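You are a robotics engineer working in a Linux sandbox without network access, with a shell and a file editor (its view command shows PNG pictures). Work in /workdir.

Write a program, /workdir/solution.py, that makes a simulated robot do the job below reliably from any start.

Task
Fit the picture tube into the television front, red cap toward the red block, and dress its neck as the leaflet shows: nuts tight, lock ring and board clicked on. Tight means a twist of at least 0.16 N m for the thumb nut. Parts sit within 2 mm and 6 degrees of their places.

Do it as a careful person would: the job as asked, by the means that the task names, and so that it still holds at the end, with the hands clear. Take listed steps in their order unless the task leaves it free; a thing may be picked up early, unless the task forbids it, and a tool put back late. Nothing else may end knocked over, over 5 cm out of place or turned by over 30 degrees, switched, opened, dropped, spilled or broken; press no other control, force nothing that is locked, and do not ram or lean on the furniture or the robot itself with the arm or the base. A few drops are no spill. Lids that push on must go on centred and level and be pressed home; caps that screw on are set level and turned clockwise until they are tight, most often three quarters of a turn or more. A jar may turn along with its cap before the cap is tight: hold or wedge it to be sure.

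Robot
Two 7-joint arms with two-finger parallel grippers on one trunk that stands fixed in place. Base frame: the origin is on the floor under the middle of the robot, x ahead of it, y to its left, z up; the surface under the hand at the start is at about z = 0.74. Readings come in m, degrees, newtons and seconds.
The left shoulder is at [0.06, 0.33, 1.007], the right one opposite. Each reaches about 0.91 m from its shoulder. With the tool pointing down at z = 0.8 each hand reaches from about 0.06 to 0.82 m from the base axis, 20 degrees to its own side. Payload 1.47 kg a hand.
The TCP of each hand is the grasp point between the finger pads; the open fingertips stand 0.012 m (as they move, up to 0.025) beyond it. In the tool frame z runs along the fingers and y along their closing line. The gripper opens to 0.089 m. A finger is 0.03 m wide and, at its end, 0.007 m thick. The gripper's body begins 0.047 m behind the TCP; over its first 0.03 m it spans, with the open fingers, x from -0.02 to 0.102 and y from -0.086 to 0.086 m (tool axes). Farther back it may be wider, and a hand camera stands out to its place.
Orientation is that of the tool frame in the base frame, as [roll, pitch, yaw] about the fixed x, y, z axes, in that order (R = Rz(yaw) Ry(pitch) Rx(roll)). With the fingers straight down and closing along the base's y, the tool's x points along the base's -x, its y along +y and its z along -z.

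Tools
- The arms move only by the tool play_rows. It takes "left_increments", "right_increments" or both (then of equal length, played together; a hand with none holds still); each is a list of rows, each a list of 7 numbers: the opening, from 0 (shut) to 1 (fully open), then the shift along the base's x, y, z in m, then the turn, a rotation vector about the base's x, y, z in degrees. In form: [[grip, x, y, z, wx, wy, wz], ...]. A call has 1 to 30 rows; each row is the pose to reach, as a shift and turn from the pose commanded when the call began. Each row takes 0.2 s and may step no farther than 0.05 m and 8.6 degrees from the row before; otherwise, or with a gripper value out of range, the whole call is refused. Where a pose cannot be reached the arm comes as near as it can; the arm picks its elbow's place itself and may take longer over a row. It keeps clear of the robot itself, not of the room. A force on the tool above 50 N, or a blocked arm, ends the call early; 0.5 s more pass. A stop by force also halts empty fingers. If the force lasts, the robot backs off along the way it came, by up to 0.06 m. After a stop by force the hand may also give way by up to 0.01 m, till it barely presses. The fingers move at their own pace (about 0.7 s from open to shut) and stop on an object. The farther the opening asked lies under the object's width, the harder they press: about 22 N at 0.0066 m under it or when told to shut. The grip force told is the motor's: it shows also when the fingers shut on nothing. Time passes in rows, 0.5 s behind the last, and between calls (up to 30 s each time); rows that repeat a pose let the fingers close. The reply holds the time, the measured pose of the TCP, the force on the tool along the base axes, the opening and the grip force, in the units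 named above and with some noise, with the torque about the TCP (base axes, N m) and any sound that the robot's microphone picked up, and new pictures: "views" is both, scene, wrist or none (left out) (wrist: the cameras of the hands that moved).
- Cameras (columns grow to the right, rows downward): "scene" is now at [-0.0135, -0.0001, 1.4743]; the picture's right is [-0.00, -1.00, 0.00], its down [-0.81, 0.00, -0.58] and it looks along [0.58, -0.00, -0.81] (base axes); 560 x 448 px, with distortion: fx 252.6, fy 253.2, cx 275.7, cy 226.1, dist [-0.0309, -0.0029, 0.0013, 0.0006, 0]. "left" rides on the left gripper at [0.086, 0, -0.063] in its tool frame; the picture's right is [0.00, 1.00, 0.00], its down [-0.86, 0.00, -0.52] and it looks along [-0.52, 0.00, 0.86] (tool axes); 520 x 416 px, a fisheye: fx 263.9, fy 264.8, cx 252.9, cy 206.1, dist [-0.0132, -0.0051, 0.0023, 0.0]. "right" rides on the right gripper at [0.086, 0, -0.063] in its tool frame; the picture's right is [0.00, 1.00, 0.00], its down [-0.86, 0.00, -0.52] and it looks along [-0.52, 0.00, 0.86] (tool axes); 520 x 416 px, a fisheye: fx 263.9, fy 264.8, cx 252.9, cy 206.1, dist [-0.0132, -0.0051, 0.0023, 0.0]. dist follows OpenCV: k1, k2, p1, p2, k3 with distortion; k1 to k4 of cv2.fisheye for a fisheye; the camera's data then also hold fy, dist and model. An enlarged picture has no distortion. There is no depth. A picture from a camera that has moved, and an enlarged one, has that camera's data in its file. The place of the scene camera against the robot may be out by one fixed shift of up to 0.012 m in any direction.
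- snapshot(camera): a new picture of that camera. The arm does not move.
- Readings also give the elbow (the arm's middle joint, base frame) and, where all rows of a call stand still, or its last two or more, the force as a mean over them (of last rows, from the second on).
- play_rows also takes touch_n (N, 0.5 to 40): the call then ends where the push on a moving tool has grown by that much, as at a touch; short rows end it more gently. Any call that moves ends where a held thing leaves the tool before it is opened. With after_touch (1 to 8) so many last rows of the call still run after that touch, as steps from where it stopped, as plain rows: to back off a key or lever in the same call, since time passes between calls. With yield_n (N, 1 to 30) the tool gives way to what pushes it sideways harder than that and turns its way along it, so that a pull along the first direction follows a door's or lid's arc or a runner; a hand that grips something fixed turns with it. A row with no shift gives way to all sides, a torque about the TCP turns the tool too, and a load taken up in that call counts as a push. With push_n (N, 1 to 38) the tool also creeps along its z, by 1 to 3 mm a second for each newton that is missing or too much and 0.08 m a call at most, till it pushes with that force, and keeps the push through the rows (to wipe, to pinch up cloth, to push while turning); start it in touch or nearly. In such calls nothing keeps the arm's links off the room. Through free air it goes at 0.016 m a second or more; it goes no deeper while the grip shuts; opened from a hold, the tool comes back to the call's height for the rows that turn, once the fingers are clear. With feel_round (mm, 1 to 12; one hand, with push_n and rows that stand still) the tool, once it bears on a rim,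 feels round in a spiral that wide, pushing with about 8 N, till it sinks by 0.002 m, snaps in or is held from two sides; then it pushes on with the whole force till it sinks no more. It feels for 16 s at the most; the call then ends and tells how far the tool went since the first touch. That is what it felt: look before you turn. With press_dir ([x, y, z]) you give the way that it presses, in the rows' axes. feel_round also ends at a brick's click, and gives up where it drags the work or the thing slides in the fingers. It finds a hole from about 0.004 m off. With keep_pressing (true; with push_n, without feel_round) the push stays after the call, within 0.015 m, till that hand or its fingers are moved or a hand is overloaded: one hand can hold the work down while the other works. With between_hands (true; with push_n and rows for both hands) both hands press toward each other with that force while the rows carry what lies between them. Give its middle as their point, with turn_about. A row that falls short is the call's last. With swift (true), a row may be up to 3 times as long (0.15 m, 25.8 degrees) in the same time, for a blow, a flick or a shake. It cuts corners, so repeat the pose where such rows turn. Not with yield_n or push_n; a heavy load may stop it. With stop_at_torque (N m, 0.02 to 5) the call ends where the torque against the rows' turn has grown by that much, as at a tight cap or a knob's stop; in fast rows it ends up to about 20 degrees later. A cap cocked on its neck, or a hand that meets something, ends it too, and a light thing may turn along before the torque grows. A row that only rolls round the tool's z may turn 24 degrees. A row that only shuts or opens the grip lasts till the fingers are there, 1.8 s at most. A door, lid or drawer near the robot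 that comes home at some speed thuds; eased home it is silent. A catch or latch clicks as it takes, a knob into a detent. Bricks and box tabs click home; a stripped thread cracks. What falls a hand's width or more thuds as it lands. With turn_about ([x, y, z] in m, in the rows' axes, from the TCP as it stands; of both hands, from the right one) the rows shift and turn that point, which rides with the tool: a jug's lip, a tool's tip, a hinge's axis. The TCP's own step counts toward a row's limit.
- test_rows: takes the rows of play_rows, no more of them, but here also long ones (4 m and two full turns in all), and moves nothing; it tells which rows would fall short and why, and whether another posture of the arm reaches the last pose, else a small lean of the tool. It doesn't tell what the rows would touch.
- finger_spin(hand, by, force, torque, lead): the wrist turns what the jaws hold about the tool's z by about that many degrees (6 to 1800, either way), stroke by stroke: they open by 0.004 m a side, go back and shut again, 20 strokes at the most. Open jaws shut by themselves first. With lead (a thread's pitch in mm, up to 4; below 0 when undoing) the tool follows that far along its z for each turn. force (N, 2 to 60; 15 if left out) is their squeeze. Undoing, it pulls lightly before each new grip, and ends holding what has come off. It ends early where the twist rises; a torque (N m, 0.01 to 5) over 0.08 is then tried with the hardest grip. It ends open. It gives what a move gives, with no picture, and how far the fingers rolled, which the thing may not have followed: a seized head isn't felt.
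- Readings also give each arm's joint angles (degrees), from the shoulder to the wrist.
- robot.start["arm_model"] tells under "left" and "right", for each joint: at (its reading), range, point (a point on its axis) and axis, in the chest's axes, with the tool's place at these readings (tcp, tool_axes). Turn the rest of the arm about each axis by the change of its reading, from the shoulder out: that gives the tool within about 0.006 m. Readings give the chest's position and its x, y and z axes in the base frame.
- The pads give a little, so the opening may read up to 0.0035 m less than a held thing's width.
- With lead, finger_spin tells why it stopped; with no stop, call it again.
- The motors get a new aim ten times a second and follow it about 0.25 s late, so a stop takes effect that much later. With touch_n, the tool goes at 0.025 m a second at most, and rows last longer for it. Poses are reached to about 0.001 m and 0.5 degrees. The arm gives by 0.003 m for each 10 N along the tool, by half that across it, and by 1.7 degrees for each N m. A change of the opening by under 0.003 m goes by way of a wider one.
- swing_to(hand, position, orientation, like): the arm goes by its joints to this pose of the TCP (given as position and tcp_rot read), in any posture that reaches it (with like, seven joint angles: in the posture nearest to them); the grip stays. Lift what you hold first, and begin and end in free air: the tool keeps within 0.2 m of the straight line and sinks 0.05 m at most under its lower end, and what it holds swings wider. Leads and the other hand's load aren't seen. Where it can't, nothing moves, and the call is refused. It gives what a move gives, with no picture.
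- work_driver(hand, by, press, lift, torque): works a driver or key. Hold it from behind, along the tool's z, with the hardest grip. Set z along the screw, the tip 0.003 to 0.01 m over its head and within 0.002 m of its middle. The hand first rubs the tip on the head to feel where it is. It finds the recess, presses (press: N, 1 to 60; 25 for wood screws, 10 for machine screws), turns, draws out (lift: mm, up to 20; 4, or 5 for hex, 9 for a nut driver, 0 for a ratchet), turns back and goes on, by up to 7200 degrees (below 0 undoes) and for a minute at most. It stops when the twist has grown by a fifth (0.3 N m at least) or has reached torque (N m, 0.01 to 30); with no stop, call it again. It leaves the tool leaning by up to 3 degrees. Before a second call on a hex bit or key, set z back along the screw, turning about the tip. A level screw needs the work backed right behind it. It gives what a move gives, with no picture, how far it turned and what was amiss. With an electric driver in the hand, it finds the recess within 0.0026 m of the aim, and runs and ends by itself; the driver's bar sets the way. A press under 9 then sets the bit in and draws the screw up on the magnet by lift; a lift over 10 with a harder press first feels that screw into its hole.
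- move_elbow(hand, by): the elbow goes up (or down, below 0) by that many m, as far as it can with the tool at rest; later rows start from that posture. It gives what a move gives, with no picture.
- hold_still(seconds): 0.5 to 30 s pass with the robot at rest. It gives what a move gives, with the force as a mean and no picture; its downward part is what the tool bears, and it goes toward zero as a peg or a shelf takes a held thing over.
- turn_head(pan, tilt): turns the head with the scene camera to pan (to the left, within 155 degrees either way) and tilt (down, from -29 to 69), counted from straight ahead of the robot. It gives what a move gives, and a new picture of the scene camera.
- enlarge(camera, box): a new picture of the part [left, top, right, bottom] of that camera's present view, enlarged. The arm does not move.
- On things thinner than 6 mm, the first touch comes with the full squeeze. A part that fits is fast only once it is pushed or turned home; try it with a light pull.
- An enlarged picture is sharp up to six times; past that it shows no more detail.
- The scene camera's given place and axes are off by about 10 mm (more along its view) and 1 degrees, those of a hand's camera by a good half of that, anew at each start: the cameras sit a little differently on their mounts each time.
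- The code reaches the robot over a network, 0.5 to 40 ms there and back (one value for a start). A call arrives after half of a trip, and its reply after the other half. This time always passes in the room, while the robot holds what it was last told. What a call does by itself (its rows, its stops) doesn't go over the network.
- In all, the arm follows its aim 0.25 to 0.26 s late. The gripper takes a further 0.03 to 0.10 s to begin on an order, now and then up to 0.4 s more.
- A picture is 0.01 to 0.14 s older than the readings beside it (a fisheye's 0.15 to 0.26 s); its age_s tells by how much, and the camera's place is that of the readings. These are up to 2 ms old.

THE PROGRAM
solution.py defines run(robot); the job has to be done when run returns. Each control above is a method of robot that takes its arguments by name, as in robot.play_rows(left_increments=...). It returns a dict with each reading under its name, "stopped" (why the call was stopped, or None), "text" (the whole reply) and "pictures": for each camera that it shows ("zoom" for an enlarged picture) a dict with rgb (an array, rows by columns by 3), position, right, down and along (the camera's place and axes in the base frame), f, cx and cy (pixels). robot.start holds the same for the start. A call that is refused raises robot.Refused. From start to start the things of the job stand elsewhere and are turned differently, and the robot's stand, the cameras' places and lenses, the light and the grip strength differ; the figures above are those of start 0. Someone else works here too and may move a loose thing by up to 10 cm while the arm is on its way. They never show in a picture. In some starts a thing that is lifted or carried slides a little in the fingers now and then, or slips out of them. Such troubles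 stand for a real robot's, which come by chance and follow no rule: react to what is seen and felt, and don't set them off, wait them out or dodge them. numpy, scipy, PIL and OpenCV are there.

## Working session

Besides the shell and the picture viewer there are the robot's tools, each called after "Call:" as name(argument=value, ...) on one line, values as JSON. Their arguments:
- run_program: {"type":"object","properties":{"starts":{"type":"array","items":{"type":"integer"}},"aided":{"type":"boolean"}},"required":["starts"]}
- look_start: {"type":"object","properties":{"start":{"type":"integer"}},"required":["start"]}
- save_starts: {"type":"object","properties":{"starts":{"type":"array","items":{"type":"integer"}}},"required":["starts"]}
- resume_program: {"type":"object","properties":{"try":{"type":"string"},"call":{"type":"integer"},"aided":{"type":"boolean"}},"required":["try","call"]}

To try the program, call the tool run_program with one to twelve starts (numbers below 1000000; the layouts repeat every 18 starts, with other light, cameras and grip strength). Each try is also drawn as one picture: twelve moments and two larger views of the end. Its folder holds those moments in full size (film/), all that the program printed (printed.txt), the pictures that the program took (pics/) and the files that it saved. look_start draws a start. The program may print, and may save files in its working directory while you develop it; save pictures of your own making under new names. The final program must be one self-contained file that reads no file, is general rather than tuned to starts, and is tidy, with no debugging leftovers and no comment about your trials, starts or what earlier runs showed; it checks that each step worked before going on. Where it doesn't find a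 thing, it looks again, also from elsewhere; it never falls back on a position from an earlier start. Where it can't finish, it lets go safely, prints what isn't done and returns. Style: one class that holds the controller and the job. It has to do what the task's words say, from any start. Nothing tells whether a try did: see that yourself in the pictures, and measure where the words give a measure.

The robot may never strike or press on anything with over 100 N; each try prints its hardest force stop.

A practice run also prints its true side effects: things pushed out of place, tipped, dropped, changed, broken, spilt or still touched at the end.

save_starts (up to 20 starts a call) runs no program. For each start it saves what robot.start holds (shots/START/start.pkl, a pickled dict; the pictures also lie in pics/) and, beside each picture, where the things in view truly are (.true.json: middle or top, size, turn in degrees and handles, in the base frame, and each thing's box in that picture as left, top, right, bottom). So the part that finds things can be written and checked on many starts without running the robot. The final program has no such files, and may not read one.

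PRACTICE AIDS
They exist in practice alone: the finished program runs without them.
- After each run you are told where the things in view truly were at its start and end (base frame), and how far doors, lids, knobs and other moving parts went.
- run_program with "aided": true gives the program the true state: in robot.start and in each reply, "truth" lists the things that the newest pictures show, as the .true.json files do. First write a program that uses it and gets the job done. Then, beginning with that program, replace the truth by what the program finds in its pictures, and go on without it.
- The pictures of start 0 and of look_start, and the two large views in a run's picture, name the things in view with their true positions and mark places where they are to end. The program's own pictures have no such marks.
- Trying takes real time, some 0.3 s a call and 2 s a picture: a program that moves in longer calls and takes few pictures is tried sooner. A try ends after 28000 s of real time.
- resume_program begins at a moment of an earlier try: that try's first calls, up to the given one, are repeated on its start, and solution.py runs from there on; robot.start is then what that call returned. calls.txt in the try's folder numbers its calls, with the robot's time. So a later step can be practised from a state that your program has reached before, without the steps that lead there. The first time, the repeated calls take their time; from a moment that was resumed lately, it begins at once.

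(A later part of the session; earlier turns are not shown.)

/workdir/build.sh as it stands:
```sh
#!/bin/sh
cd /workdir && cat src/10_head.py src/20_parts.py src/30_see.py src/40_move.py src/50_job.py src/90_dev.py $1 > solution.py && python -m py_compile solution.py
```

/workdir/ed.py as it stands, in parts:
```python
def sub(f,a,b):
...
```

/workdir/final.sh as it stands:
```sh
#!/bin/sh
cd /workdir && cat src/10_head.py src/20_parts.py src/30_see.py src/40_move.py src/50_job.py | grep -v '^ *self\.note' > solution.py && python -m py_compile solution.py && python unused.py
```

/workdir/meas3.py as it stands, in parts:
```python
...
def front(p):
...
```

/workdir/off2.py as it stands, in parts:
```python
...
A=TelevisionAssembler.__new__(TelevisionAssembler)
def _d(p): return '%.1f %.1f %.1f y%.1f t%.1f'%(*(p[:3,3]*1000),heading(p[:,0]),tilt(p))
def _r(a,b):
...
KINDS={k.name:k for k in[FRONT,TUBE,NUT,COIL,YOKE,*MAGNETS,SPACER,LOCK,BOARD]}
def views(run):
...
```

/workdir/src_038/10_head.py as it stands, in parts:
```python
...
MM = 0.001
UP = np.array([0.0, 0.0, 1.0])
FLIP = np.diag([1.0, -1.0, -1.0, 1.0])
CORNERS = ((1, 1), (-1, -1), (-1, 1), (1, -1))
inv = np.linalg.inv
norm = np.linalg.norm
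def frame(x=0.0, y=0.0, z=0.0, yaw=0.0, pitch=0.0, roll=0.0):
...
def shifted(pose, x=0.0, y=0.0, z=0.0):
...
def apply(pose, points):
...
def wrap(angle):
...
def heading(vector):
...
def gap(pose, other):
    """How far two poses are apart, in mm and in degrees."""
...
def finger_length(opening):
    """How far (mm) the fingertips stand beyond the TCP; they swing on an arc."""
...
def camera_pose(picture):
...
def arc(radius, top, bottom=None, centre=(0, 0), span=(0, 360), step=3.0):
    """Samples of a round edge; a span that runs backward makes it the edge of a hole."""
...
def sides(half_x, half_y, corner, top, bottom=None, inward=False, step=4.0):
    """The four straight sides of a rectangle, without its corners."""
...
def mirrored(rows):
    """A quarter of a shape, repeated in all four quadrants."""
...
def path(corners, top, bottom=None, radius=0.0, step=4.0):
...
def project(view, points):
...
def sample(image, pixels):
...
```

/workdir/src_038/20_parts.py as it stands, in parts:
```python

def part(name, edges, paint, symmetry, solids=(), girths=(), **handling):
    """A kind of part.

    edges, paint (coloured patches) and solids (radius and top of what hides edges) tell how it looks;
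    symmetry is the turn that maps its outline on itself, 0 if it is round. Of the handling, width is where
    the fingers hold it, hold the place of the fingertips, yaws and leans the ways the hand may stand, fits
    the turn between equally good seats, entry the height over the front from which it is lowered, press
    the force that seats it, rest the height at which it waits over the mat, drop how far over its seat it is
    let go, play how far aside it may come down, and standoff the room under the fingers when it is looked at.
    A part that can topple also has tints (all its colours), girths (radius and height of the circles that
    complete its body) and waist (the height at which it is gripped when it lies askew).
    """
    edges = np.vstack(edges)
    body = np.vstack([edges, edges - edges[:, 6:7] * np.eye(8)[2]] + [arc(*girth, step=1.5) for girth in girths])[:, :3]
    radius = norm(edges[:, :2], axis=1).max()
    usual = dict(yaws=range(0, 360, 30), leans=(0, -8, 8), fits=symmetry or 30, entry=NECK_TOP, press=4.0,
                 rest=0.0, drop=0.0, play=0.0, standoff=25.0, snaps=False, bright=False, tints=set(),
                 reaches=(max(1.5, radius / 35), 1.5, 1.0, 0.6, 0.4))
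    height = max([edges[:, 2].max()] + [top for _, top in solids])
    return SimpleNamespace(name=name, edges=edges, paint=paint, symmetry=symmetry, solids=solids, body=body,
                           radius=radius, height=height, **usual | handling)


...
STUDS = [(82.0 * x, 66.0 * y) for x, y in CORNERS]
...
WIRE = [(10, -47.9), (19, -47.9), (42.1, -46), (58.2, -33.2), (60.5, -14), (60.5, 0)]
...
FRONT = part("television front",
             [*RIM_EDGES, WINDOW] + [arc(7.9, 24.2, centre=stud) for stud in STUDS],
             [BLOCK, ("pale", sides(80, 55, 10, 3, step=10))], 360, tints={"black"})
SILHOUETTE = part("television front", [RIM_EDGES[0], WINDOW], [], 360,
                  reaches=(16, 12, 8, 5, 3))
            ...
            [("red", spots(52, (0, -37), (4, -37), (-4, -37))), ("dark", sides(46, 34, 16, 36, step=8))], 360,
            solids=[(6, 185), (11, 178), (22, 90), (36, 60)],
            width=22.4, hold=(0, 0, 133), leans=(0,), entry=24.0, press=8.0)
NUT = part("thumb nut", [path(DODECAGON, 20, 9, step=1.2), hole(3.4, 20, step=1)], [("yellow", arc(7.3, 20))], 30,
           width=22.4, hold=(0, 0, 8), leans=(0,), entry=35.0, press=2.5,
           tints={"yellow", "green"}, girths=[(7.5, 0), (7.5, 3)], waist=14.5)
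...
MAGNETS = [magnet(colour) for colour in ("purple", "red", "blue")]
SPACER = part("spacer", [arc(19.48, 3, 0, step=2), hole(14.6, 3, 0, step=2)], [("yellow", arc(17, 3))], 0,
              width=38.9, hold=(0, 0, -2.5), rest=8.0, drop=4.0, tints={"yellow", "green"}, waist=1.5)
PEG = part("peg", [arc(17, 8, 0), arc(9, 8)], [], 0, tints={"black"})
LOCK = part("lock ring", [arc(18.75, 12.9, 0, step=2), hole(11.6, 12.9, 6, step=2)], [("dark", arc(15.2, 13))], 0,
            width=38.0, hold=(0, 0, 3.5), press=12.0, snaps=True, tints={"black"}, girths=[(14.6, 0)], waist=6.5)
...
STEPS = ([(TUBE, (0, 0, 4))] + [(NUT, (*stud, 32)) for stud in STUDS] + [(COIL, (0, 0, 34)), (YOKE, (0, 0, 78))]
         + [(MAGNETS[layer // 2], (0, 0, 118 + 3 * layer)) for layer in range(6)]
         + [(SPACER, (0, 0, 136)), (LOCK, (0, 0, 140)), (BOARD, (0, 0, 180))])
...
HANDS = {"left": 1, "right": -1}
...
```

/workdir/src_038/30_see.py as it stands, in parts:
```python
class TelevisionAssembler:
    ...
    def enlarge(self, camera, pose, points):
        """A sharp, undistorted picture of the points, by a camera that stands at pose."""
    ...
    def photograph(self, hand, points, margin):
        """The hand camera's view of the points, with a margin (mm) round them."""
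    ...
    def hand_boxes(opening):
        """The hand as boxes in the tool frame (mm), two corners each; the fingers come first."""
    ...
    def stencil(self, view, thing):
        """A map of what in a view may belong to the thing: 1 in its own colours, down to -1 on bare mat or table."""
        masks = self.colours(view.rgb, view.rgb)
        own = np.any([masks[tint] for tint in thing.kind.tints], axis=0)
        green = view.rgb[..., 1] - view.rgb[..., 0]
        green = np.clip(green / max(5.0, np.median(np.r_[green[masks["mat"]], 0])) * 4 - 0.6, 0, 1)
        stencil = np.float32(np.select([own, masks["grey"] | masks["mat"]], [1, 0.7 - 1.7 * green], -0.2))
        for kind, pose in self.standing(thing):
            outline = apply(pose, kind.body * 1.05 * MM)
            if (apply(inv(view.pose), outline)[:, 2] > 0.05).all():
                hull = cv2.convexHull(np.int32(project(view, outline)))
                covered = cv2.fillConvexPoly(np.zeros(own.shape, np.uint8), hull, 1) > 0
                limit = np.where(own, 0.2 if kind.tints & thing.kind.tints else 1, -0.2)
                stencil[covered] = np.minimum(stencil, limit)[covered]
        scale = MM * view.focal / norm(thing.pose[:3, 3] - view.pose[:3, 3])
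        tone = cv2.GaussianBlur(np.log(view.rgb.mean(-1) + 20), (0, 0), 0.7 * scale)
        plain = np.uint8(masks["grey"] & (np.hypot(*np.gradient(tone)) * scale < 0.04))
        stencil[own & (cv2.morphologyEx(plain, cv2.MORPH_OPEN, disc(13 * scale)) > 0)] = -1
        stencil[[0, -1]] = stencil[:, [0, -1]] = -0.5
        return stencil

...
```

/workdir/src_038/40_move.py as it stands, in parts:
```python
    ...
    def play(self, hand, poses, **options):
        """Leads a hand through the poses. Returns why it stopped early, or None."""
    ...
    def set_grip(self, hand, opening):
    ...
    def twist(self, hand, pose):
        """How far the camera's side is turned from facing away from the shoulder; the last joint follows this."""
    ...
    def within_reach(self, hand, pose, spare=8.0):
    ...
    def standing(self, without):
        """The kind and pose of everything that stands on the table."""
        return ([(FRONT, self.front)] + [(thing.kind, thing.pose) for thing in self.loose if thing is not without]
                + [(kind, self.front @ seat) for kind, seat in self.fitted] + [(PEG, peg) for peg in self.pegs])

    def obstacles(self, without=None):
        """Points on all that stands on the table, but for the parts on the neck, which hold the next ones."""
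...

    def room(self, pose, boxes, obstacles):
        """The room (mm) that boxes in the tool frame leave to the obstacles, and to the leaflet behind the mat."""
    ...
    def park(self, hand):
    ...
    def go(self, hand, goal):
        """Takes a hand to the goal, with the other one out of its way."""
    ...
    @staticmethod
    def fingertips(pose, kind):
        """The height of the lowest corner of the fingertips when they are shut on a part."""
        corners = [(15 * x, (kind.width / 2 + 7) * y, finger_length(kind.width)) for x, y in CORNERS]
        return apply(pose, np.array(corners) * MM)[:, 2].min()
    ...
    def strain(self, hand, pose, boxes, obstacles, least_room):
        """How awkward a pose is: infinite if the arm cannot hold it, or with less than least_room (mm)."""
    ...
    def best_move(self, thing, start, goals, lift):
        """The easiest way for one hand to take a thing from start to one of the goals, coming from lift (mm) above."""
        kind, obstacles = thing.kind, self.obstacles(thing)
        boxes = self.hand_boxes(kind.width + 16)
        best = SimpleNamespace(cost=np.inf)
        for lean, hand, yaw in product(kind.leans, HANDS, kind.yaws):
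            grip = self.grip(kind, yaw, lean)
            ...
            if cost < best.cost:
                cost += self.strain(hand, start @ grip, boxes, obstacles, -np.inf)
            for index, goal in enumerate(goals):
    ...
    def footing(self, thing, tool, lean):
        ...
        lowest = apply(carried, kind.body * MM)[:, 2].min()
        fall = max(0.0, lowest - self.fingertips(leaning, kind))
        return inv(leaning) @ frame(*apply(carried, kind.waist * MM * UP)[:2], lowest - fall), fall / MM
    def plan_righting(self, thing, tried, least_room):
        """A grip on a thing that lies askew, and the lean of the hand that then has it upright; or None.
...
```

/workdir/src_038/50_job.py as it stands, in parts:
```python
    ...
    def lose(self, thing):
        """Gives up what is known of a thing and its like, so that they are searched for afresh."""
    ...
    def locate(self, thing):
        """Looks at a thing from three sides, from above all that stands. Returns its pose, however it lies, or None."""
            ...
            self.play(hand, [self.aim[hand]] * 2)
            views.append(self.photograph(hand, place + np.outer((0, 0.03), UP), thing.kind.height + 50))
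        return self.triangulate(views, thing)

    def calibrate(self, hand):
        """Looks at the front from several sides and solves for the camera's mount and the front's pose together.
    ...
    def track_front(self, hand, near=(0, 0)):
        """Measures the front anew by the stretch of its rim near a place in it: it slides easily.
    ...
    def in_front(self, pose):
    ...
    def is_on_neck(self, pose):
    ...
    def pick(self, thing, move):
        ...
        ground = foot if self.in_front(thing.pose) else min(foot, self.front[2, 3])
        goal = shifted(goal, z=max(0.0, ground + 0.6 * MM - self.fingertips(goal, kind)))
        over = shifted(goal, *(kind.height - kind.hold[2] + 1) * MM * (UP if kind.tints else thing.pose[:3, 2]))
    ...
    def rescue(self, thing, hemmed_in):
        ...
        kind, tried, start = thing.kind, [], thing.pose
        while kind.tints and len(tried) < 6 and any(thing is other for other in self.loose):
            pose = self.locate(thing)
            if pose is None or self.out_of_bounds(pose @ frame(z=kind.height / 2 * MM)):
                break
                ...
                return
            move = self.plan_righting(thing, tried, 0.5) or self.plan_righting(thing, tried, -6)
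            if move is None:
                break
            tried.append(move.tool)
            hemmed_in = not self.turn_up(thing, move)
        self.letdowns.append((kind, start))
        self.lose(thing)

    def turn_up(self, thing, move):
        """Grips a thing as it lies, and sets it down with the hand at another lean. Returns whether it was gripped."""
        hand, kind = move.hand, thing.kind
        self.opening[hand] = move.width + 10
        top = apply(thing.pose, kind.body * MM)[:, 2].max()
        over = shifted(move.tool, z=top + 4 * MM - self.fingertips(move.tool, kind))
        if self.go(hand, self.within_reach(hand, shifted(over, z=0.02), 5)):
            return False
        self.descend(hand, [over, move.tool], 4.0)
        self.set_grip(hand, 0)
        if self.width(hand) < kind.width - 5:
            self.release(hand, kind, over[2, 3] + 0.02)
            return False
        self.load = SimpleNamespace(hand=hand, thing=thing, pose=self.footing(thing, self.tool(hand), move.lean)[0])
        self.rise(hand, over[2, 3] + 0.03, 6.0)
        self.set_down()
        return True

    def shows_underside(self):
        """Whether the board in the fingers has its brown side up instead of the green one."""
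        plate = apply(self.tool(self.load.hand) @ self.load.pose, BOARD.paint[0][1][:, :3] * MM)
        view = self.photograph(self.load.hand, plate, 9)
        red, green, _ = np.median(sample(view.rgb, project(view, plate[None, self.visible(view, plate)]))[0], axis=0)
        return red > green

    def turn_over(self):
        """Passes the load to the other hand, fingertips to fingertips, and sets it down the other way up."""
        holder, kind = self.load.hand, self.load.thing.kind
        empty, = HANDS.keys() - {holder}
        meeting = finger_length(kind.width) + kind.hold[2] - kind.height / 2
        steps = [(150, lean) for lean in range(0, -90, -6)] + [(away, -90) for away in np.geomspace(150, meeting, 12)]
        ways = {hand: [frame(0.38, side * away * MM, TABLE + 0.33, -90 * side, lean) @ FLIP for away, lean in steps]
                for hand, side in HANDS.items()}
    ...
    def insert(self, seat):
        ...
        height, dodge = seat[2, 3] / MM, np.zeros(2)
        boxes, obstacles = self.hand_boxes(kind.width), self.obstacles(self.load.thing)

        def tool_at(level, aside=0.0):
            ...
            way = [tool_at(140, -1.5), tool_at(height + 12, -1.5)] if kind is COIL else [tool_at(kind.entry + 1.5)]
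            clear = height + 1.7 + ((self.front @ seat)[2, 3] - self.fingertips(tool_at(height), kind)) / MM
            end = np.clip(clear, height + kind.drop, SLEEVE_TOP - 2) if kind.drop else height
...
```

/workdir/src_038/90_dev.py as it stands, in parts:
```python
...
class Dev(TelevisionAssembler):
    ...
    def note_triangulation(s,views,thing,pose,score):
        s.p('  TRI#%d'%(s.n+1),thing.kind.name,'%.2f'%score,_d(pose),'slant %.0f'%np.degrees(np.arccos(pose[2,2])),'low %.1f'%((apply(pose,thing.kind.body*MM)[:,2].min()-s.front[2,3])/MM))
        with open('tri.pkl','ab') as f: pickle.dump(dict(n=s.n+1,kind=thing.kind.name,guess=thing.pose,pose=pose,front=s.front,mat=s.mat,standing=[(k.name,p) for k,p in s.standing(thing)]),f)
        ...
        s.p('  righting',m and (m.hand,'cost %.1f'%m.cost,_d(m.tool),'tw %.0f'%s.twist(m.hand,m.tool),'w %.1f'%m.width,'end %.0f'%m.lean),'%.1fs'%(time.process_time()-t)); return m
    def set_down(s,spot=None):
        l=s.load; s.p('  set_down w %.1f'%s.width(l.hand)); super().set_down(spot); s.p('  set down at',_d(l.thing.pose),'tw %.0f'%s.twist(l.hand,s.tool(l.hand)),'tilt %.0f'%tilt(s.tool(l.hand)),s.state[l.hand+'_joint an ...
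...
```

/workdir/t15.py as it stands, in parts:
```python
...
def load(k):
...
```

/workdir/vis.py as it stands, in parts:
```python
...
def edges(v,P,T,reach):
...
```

View /workdir/pics/m.png

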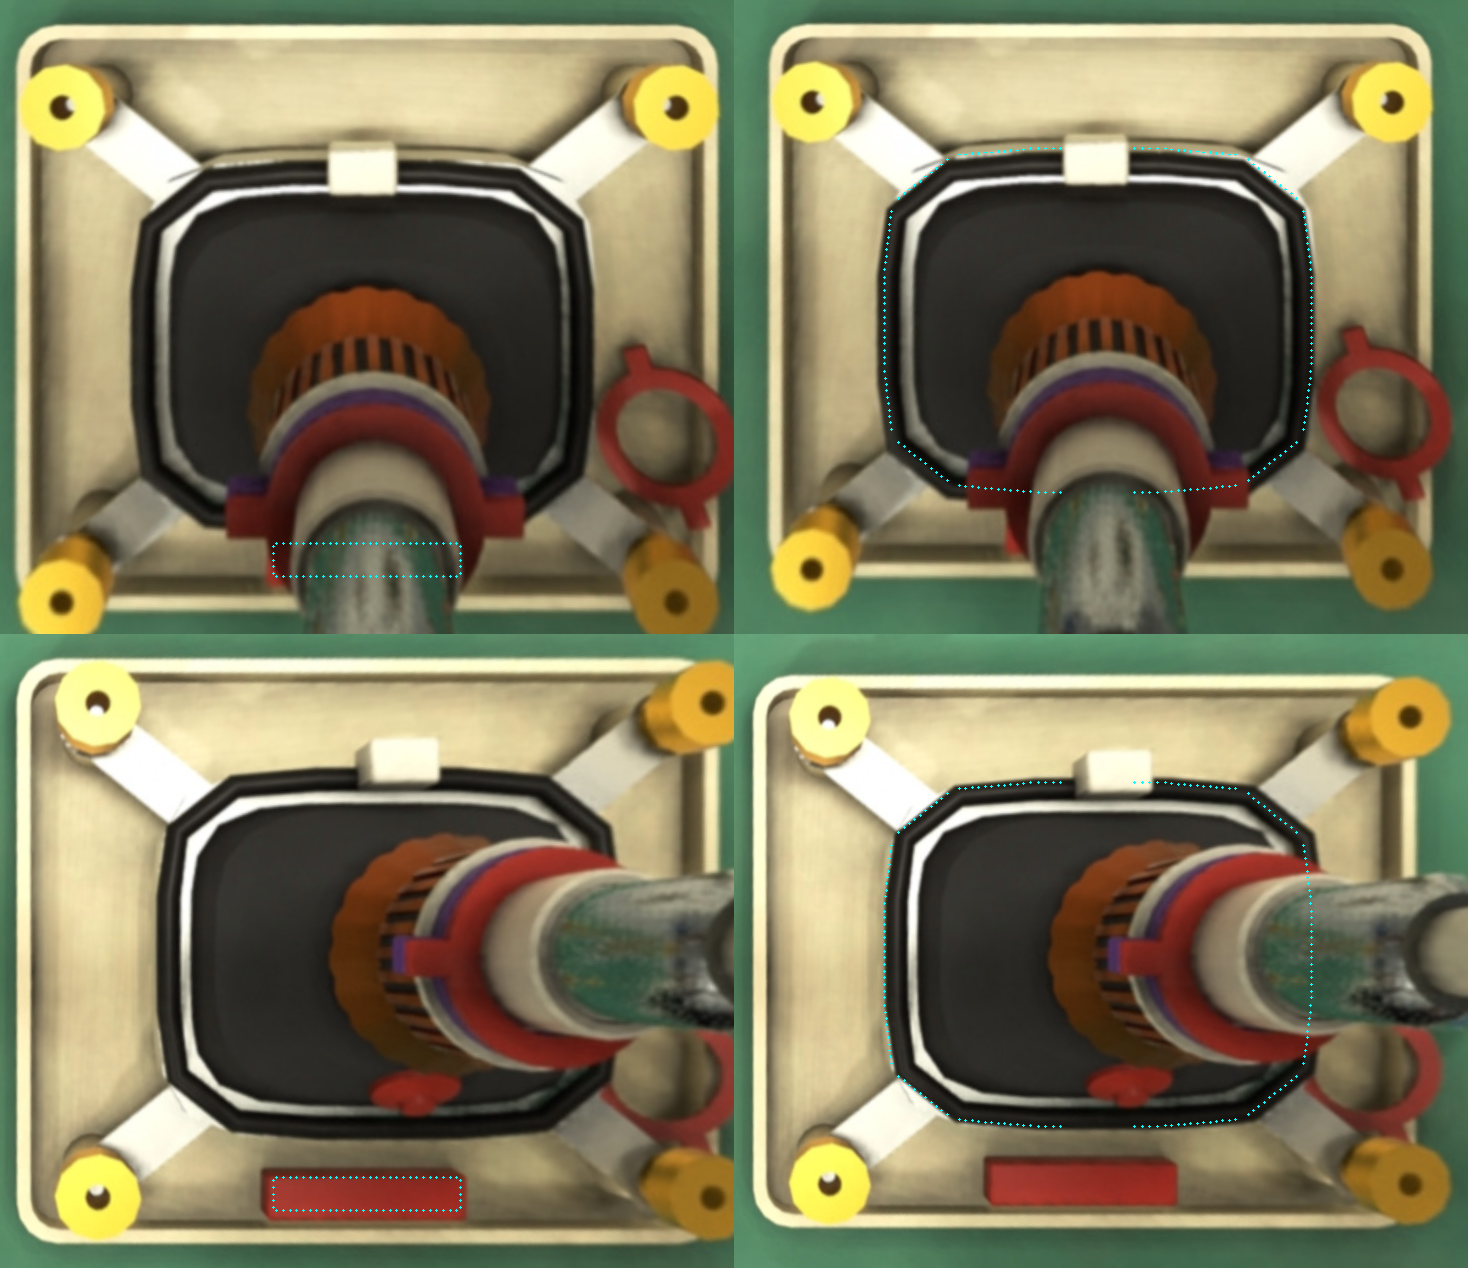

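```bash
cd /workdir && cat > e.py <<'E'
from ed import sub
sub('P','''def part(name, edges, paint, symmetry, solids=(), girths=(), **handling):''','''def part(name, edges, paint, symmetry, solids=(), girths=(), bulges=(), **handling):''')
sub('P','''    edges, paint (coloured patches) and solids (radius and top of what hides edges) tell how it looks;
    symmetry is the turn that maps its outline on itself, 0 if it is round. Of the handling, width is where
''','''    edges, paint (coloured patches) and solids (radius and top of what hides edges) tell how it looks;
    bulges are further edges, which show poorly but which the fingers must keep clear of;
    symmetry is the turn that maps its outline on itself, 0 if it is round. Of the handling, width is where
''')
sub('P','''    radius = norm(edges[:, :2], axis=1).max()
''','''    skin = np.vstack([edges, *bulges] + [arc(girth, z, step=6) for girth, top in solids for z in np.arange(top, top / 2, -12)])
    skin = skin[:, :3] + skin[:, 7:] * np.cross(skin[:, 3:6], UP) + np.abs(skin[:, 7:]) * UP
    skin = skin[np.unique(skin // 4, axis=0, return_index=True)[1]]
    radius = norm(edges[:, :2], axis=1).max()
''')
sub('P','''                           radius=radius, height=height,''','''                           skin=skin, radius=radius, height=height,''')
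sub('P','''SILHOUETTE = part(''','''RED_BLOCK = part("red block", [sides(30, 7, 0, 15, 3) + [0, -73.5, 0, 0, 0, 0, 0, 0]], [], 360, tints={"red"})
SILHOUETTE = part(''')
sub('P','''(22, 90), (36, 60)],
''','''(22, 90), (36, 60)], bulges=[mirrored(path(WIRE, 27, radius=3.6))],
''')
sub('S','''            outline = apply(pose, kind.body * 1.05 * MM)
''','''            outline = apply(pose, (1.05 * kind.body - 0.05 * kind.body.mean(0)) * MM)
''')
sub('M','''        return ([(FRONT, self.front)] + [(thing.kind, thing.pose) for thing in self.loose if thing is not without]
                + [(kind, self.front @ seat) for kind, seat in self.fitted] + [(PEG, peg) for peg in self.pegs])
''','''        return ([(FRONT, self.front), (RED_BLOCK, self.front)] + [(kind, self.front @ seat) for kind, seat in self.fitted]
                + [(thing.kind, thing.pose) for thing in self.loose if thing is not without] + [(PEG, peg) for peg in self.pegs])
''')
s=open('src/40_move.py').read()
a=s.index('    def obstacles('); b=s.index('    def room(')
s=s[:a]+'''    def obstacles(self, without=None, bare_neck=False):
        """Points on all that stands on the table. A hand that dresses the neck has to come close to what is on it."""
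        return np.vstack([apply(pose, kind.skin * MM) for kind, pose in self.standing(without)
                          if not (bare_neck and self.is_on_neck(pose))])

'''+s[b:]
open('src/40_move.py','w').write(s)
sub('M','''        kind, obstacles = thing.kind, self.obstacles(thing)
        boxes = self.hand_boxes(kind.width + 16)
''','''        kind, obstacles = thing.kind, self.obstacles(thing, bare_neck=True)
        around = obstacles if self.is_on_neck(start) else self.obstacles(thing)
        least_room = 0.5 if kind.tints and self.in_front(start) and not self.is_on_neck(start) else -np.inf
        boxes = self.hand_boxes(kind.width + 16)
''')
sub('M','''self.strain(hand, start @ grip, boxes, obstacles, -np.inf)''','''self.strain(hand, start @ grip, boxes, around, least_room)''')
sub('J','''self.hand_boxes(kind.width), self.obstacles(self.load.thing)''','''self.hand_boxes(kind.width), self.obstacles(self.load.thing, bare_neck=True)''')
s=open('src/40_move.py').read()
a=s.index('        best = SimpleNamespace(cost=np.inf)\n        for lean, yaw in product((0, 15')
s=s[:a]+'''        closest = obstacles[norm(obstacles - waist, axis=1) < 0.06]
        best = SimpleNamespace(cost=np.inf)
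        for lean, yaw in product((0, 7, -7, 15, -15, 22, -22, 30, -30), range(0, 360, 10)):
            stand = frame(*waist, heading(self.front[:, 0]) + yaw, lean) @ FLIP
            x, skew, z = axis @ stand[:3, :3]
            wanted = wrap(heading((-z, -x)) + np.array([0, 90, -90]))
            ends = np.clip(wanted, -62, 30)
            shortfall = np.abs(wanted - ends) / (12 if kind.rest else 4)
            efforts = np.where(shortfall < 4, shortfall + np.abs(ends) / 60 + [0, 15, 15], np.inf)
            width, end = 2 * np.abs(girth @ stand[:3, 1]).max() / MM, ends[efforts.argmin()]
            effort = (efforts.min() + 10 * abs(skew) + abs(lean) / 30 + (width - kind.width) / 6
                      + sum(5 for other in tried if gap(stand, other)[1] < 15))
            if abs(skew) > 0.18 or effort > best.cost:
                continue
            boxes = np.vstack([self.hand_boxes(width + 10), self.hand_boxes(width)])
            for aside, depth in product((0, -2.5, 2.5, -5, 5, -8, 8), (8, 5, 3, 1)):
                tool = shifted(stand, *stand[:3, :3] @ [aside, 0, depth - finger_length(width)] * MM)
                tool = shifted(tool, z=max(0.0, ground - self.fingertips(tool, width)))
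                across, _, beyond = apply(inv(tool), waist) / MM
                overlap = finger_length(width) - beyond
                if overlap <= 0 or self.room(tool, boxes[[0, 4]], closest)[0] < least_room:
                    continue
                cost = effort + (across / 7) ** 2 + 5 / (overlap + 1) + self.footing(thing, tool, end)[1] / 4
                for hand in HANDS:
                    total = cost + self.strain(hand, tool, boxes, obstacles, least_room) if cost < best.cost else np.inf
                    if total < best.cost:
                        best = SimpleNamespace(cost=total, hand=hand, tool=tool, width=width, lean=end, overlap=overlap)
        return best if best.cost < np.inf else None

    def plan_drawing(self, thing):
        """How a corner of the shut fingers can hook a ring that lies in the front and draw it away from a nut; or None."""
        kind, obstacles, boxes = thing.kind, self.obstacles(thing), self.hand_boxes(0)
        middle = apply(thing.pose, kind.height / 2 * MM * UP)
        place = apply(inv(self.front), middle) / MM
        side = np.argmin(np.abs(place[:2]) - STUDS[0])
        if kind.height > kind.radius or not self.in_front(thing.pose) or place[2] > 25 or abs(place[side]) < 12:
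            return None
        way = -np.sign(place[side]) * self.front[:3, side]
        pull, moves = way * min(35, abs(place[side]) + 5) * MM, []
        for hand, yaw, lean, roll, aside in product(HANDS, (0, 180), (22, 34), (0, -10, 10, -20, 20), (0, -3, 3)):
            corner = frame(*middle + (kind.height / 2 - 3.5) * MM * UP, heading(way)) @ frame(6 * MM, aside * MM)
            tool = corner @ frame(pitch=lean, roll=roll) @ frame(-15 * MM, 0, finger_length(0) * MM, yaw) @ FLIP
            cost = max(self.strain(hand, shifted(tool, *share * pull), boxes, obstacles, -1) for share in (0, 0.5, 1))
            moves.append(SimpleNamespace(cost=cost + abs(roll) / 20 + abs(aside) / 10, hand=hand, tool=tool, pull=pull))
        return min((move for move in moves if move.cost < np.inf), key=lambda move: move.cost, default=None)
'''
open('src/40_move.py','w').write(s)
sub('M','''    def fingertips(pose, kind):
        """The height of the lowest corner of the fingertips when they are shut on a part."""
        corners = [(15 * x, (kind.width / 2 + 7) * y, finger_length(kind.width)) for x, y in CORNERS]''','''    def fingertips(pose, width):
        """The height of the lowest corner of the fingertips when they are shut on that width."""
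        corners = [(15 * x, (width / 2 + 7) * y, finger_length(width)) for x, y in CORNERS]''')
sub('M','self.fingertips(leaning, kind)','self.fingertips(leaning, kind.width)')
sub('J','self.fingertips(goal, kind)','self.fingertips(goal, kind.width)')
sub('J','self.fingertips(tool_at(height), kind)','self.fingertips(tool_at(height), kind.width)')
s=open('src/50_job.py').read()
a=s.index('            move = self.plan_righting(thing, tried, 0.5)'); b=s.index('    def shows_underside')
s=s[:a]+'''            move = self.plan_righting(thing, tried, 0.5)
            if move is None and self.draw_clear(thing):
                continue
            # Loose things give way to the fingers; what is fixed to the front does not.
            move = move or self.plan_righting(thing, tried, -1.5 if self.in_front(pose) else -6)
            if move is None:
                break
            tried.append(move.tool)
            hemmed_in = not self.turn_up(thing, move)
        self.letdowns.append((kind, start))
        self.lose(thing)

    def reach_in(self, move):
        """Goes along the fingers to the pose of a move, till they touch. Returns where they came from, and how far short."""
        back = self.within_reach(move.hand, move.tool @ frame(z=-0.06), 5)
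        if not self.go(move.hand, back):
            self.move(move.hand, move.tool, 1.5, rest=1, touch_n=3.0)
        return back, gap(self.tool(move.hand), move.tool)[0]

    def draw_clear(self, thing):
        """Draws a ring along the rim of the front to where the fingers have room. Returns whether they got to it."""
        move = self.plan_drawing(thing)
        if move is None:
            return False
        self.set_grip(move.hand, 0)
        back, short = self.reach_in(move)
        hooked = self.aim[move.hand]
        if short < 4:
            self.move(move.hand, shifted(hooked, *move.pull), 1.5, touch_n=3.0)
        self.move(move.hand, shifted(back, *(self.aim[move.hand] - hooked)[:3, 3]), 5.0)
        return short < 4

    def turn_up(self, thing, move):
        """Grips a thing as it lies, and sets it down with the hand at another lean. Returns whether it came free."""
        hand, kind = move.hand, thing.kind
        self.opening[hand] = move.width + 10
        back, short = self.reach_in(move)
        if short < move.overlap + 1.5:
            self.set_grip(hand, 0)
            footing = self.footing(thing, self.tool(hand), move.lean)[0]
            if self.width(hand) > kind.width - 5 and not self.move(hand, back, 2.5, touch_n=8.0):
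                self.load = SimpleNamespace(hand=hand, thing=thing, pose=footing)
                self.set_down()
                return True
            self.set_grip(hand, move.width + 10)
        self.move(hand, back, 5.0)
        return False

'''+s[b:]
open('src/50_job.py','w').write(s)
sub('J','''        while kind.tints and len(tried) < 6 and any(thing is other for other in self.loose):
            pose = self.locate(thing)
''','''        for _ in range(7):
            pose = self.locate(thing) if kind.tints and any(thing is other for other in self.loose) else None
''')
sub('J','''            views.append(self.photograph(hand, place + np.outer((0, 0.03), UP), thing.kind.height + 50))
''','''            views.append(self.photograph(hand, place + np.outer((0, 0.03), UP), thing.kind.height + 50))
            if twist == 0 and self.in_front(thing.pose):
                self.track_front(hand)
''')
sub('D','''    def set_down(s,''','''    def plan_drawing(s,thing):
        t=time.process_time(); m=super().plan_drawing(thing)
        s.p('  drawing',m and (m.hand,'cost %.1f'%m.cost,_d(inv(s.front)@m.tool),'tw %.0f'%s.twist(m.hand,m.tool)),'%.1fs'%(time.process_time()-t)); return m
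    def reach_in(s,m):
        r=super().reach_in(m); s.p('  short %.1f'%r[1],'overlap %.1f'%getattr(m,'overlap',0)); return r
    def set_down(s,''')
sub('D',"""'%.2f'%score,_d(pose),'slant""","""'%.2f'%score,_d(pose),'local',_r(s.front,pose),'slant""")
E
python e.py && ./final.sh && cat > t41.py <<'E'
from off2 import *
k=pickle.load(open('runs/040_start140/setup.pkl','rb'))
for n,v in k.items(): setattr(A,n,v)
A.pegs=[]; A.fitted=[(k_,frame(*np.array(p)*MM)) for k_,p in STEPS[:12]]
A.loose=[]; A.busy='right'; A.aim={h:frame(0.3,0.47*s,1.07)@FLIP for h,s in HANDS.items()}
print({n:len(k_.skin) for n,k_ in KINDS.items()},len(A.obstacles()))
def lean(x,y,z,up,t,yaw): return frame(x*MM,y*MM,z*MM,up,-t)@frame(yaw=yaw-up)
R=MAGNETS[1]
cases=[('rim near nut',R,lean(91,-37,11,0,22,110)),('rim middle',R,lean(91,-8,11,0,22,110)),('flat near nut',R,lean(81,-34,3.2,0,0,115)),('flat mid',R,lean(81,-6,3.2,0,0,115)),('flat mid',R,lean(-81,-6,3.2,0,0,90)),
('spacer nut',SPACER,lean(81,38,3.2,0,0,0)),('spacer mid',SPACER,lean(81,10,3.2,0,0,0)),('lock nut',LOCK,lean(82,38,3.2,0,0,0)),('lock mid',LOCK,lean(82,10,3.2,0,0,0)),
('y rim nut',R,lean(50,70,9,90,19,0)),('y rim mid',R,lean(15,70,9,90,19,0)),('y rim mid2',R,lean(15,75,11,90,22,40)),('-y rim nut',R,lean(50,-72,10,-90,20,30)),('block',R,lean(10,-76,15,0,0,20)),
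('y band',R,lean(15,68,15,-90,38,0)),('y band nut',R,lean(48,68,15,-90,38,0)),('funnel',R,lean(50,5,48,180,30,80)),('round nut',R,lean(82,66,23,0,0,30)),
('nut',NUT,frame(.082,.040,.0135,90,90)@frame(z=-.01)),('nut',NUT,frame(.082,.0,.0135,0,90)@frame(z=-.01))]
for name,kind,p in cases:
    th=SimpleNamespace(kind=kind,pose=A.front@p); A.loose=[th]; out=[]
    A.fitted=[(k_,frame(*np.array(p)*MM)) for k_,p in STEPS[:12 if kind is not NUT else 3]]
    for f in (lambda:A.plan_righting(th,[],.5),lambda:A.plan_drawing(th),lambda:A.plan_righting(th,[],-1.5)):
        t=time.time(); m=f(); out.append('%s %.1fs'%(m and '%s c%.1f %s room %.1f ov %.1f'%(m.hand,m.cost,_d(inv(A.front)@m.tool),A.room(m.tool,A.hand_boxes(getattr(m,'width',-10)+10),A.obstacles(th))[0],getattr(m,'overlap',0)),time.time()-t))
        if m: break
    print(name,'|'.join(out))
E
python t41.py
```

```text
1552 lines, longest 129
{'television front': 444, 'picture tube': 621, 'thumb nut': 20, 'coil': 178, 'yoke': 206, 'purple ring': 56, 'red ring': 56, 'blue ring': 56, 'spacer': 52, 'lock ring': 56, 'board': 93} 1845Traceback (most recent call last):
  File "/workdir/t41.py", line 18, in <module>
    t=time.time(); m=f(); out.append('%s %.1fs'%(m and '%s c%.1f %s room %.1f ov %.1f'%(m.hand,m.cost,_d(inv(A.front)@m.tool),A.room(m.tool,A.hand_boxes(getattr(m,'width',-10)+10),A.obstacles(th))[0],getattr(m,'overlap',0)),time.time()-t))
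                                                                                                      ^^
NameError: name '_d' is not defined. Did you mean: 'id'?
```

```bash
cd /workdir && sed -i 's/^from off2 import \*/from off2 import *\nfrom off2 import _d/' t41.py && python t41.py
```

```text
{'television front': 444, 'picture tube': 621, 'thumb nut': 20, 'coil': 178, 'yoke': 206, 'purple ring': 56, 'red ring': 56, 'blue ring': 56, 'spacer': 52, 'lock ring': 56, 'board': 93} 1845
rim near nut None 0.3s|right c4.3 90.4 -36.1 37.9 y90.0 t22.0 room 1.2 ov 0.0 0.4s
rim middle None 0.4s|None 0.0s|right c14.1 93.7 -8.0 34.1 y180.0 t30.0 room -1.0 ov 1.0 1.0s
flat near nut None 0.4s|right c5.5 85.1 -33.2 29.8 y90.0 t24.1 room -0.9 ov 0.0 0.4s
flat mid None 0.5s|None 0.0s|None 1.4s
flat mid None 0.4s|None 0.0s|None 1.0s
spacer nut None 0.4s|left c5.3 85.1 31.5 30.3 y90.0 t35.3 room -0.4 ov 0.0 0.4s
spacer mid None 0.5s|None 0.0s|None 0.7s
lock nut None 1.0s|left c4.9 85.0 31.3 40.5 y90.0 t34.0 room 0.2 ov 0.0 0.4s
lock mid left c8.3 86.8 9.2 31.6 y-10.0 t30.0 room 1.4 ov 2.0 2.5s
y rim nut None 0.4s|left c5.7 49.2 76.6 35.5 y-0.0 t24.1 room 1.2 ov 0.0 0.3s
y rim mid None 0.6s|left c5.1 14.6 77.6 34.6 y-0.0 t29.4 room 2.3 ov 0.0 0.3s
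y rim mid2 left c9.6 15.0 68.9 32.8 y90.0 t7.0 room 1.3 ov 3.0 0.4s
-y rim nut None 0.4s|None 0.3s|None 0.4s
block None 1.3s|None 0.0s|left c7.8 7.5 -80.3 38.6 y60.0 t0.0 room -0.4 ov 1.0 1.9s
y band left c14.0 15.0 74.2 35.8 y90.0 t22.0 room 0.7 ov 1.0 0.5s
y band nut None 0.2s|left c4.8 42.1 77.0 40.9 y-0.0 t38.8 room 3.1 ov 0.0 0.3s
funnel left c10.6 57.8 6.3 66.9 y10.0 t7.0 room 1.7 ov 3.0 4.4s
round nut left c4.2 82.0 66.0 44.6 y30.0 t0.0 room 6.4 ov 3.0 12.7s
nut None 0.2s|None 0.0s|None 0.2s
nut left c8.5 92.5 -0.0 32.3 y0.0 t30.0 room 1.4 ov 5.0 0.5s
```

```bash
cd /workdir && cat > x13.py <<'E'

def ONLY(d):
    def run_():
        d.park('left'); d.state=d.robot.turn_head(pan=0,tilt=55); cam=camera_pose(d.state['pictures']['scene'])
        p=cam[:3,3]+cam[:3,2]*0.48; out=[]
        start=frame(p[0]+.05,-0.12,p[2],90)@FLIP
        d.go('right',start)
        ways=[frame(p[0]+.05,-0.12,p[2],90,-l)@FLIP for l in range(0,91,6)]
        d.play('right',ways); d.move('right',frame(*p,90,-90)@FLIP)
        base=d.aim['right']
        best=min(range(-180,180,2),key=lambda a:(base@frame(yaw=a))[:3,0]@cam[:3,2]*(1 if base[2,0]>0 else -1))
        for a,ops in ((best,(0,46,62)),(best-np.sign(best)*90,(46,))):
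            d.move('right',base@frame(yaw=a),rest=3)
            for o in ops:
                d.set_grip('right',o); d.play('right',[d.aim['right']]*3); t=d.tool('right')
                z=d.enlarge('scene',cam,apply(t,np.array([[x,y,z] for x in (-70,70) for y in (-70,70) for z in (-130,25)])*MM))
                out.append((dict(z),t,d.width('right')))
        pickle.dump(out,open('hand.pkl','wb'))
    d.run=run_
E
./build.sh x13.py
```

```text
(no output)
```

Call:
run_program(starts=[135], aided=true)

```text
start 135: the program ran to its end; ended at 56 s after 23 calls; force stops 0; side effects: none; picture: runs/042_start135/film.png
truly, at the start (base frame, m): television front middle [0.465, 0.015, 0.764], turned -90.0 degrees; picture tube middle [0.467, 0.277, 0.839], turned 175.0 degrees; degaussing coil middle [0.623, -0.323, 0.754], turned 45.0 degrees; deflection yoke middle [0.296, -0.069, 0.781], turned 15.0 degrees; purple magnet ring middle [0.34, -0.24, 0.756], turned 0.0 degrees; purple magnet ring middle [0.415, -0.31, 0.756], turned 0.0 degrees; red magnet ring middle [0.415, -0.17, 0.756], turned 0.0 degrees; red magnet ring middle [0.34, -0.31, 0.756], turned 0.0 degrees; blue magnet ring middle [0.415, -0.38, 0.756], turned 0.0 degrees; blue magnet ring middle [0.34, -0.17, 0.756], turned 0.0 degrees; spacer ring middle [0.415, -0.24, 0.756], turned -90.0 degrees; thumb nut middle [0.328, 0.381, 0.757], turned -127.0 degrees; thumb nut middle [0.336, 0.286, 0.757], turned 127.0 degrees; thumb nut middle [0.34, 0.245, 0.757], turned -90.0 degrees; thumb nut middle [0.34, 0.185, 0.757], turned -90.0 degrees; lock ring middle [0.34, -0.38, 0.753], turned -90.0 degrees
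truly, at the end (base frame, m): television front middle [0.465, 0.015, 0.764], turned -90.0 degrees; picture tube middle [0.467, 0.277, 0.839], turned 175.0 degrees; degaussing coil middle [0.623, -0.323, 0.754], turned 45.0 degrees; deflection yoke middle [0.296, -0.069, 0.781], turned 15.0 degrees; purple magnet ring middle [0.34, -0.24, 0.756], turned 0.0 degrees; purple magnet ring middle [0.415, -0.31, 0.756], turned 0.0 degrees; red magnet ring middle [0.415, -0.17, 0.756], turned 0.0 degrees; red magnet ring middle [0.34, -0.31, 0.756], turned 0.0 degrees; blue magnet ring middle [0.415, -0.38, 0.756], turned 0.0 degrees; blue magnet ring middle [0.34, -0.17, 0.756], turned 0.0 degrees; spacer ring middle [0.415, -0.24, 0.756], turned -90.0 degrees; thumb nut middle [0.328, 0.381, 0.757], turned -127.0 degrees; thumb nut middle [0.336, 0.286, 0.757], turned 127.0 degrees; thumb nut middle [0.34, 0.245, 0.757], turned -90.0 degrees; thumb nut middle [0.34, 0.185, 0.757], turned -90.0 degrees; lock ring middle [0.34, -0.38, 0.753], turned -90.0 degrees
```

```bash
cd /workdir; cat > t42.py <<'E'
from off2 import *
ims=[]
for i,(z,t,w) in enumerate(pickle.load(open('runs/042_start135/hand.pkl','rb'))):
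    v=SimpleNamespace(rgb=np.float32(z['rgb']),focal=z['f'],centre=np.array([z['cx'],z['cy']]),pose=camera_pose(z))
    print(w,apply(inv(t),v.pose[:3,3])/MM)
    a,b=np.meshgrid(np.arange(-90,90,.25),np.arange(-140,40,.25))
    g=np.stack([0*a,a,b],-1) if i<3 else np.stack([a,0*a,b],-1)
    im=np.uint8(255*(sample(v.rgb,project(v,apply(t,g*MM)))/255)**.5)[...,::-1].copy()
    for k in range(0,720,40): im[k,::3]=(255,200,0); im[::3,k]=(255,200,0)
    for lo,hi in A.hand_boxes(w):
        j=1 if i<3 else 0
        cv2.rectangle(im,(int((lo[j]+90)*4),int((lo[2]+140)*4)),(int((hi[j]+90)*4),int((hi[2]+140)*4)),(0,0,255),1)
    ims.append(im)
cv2.imwrite('pics/m.png',np.vstack([np.hstack(ims[:2]),np.hstack(ims[2:])]))
E
python t42.py
```

```text
0.0 [480.07  -7.19  -0.87]
46.1 [480.07  -7.19  -0.87]
62.0 [480.07  -7.19  -0.87]
46.1 [  -9.14 -479.12   -0.03]
```

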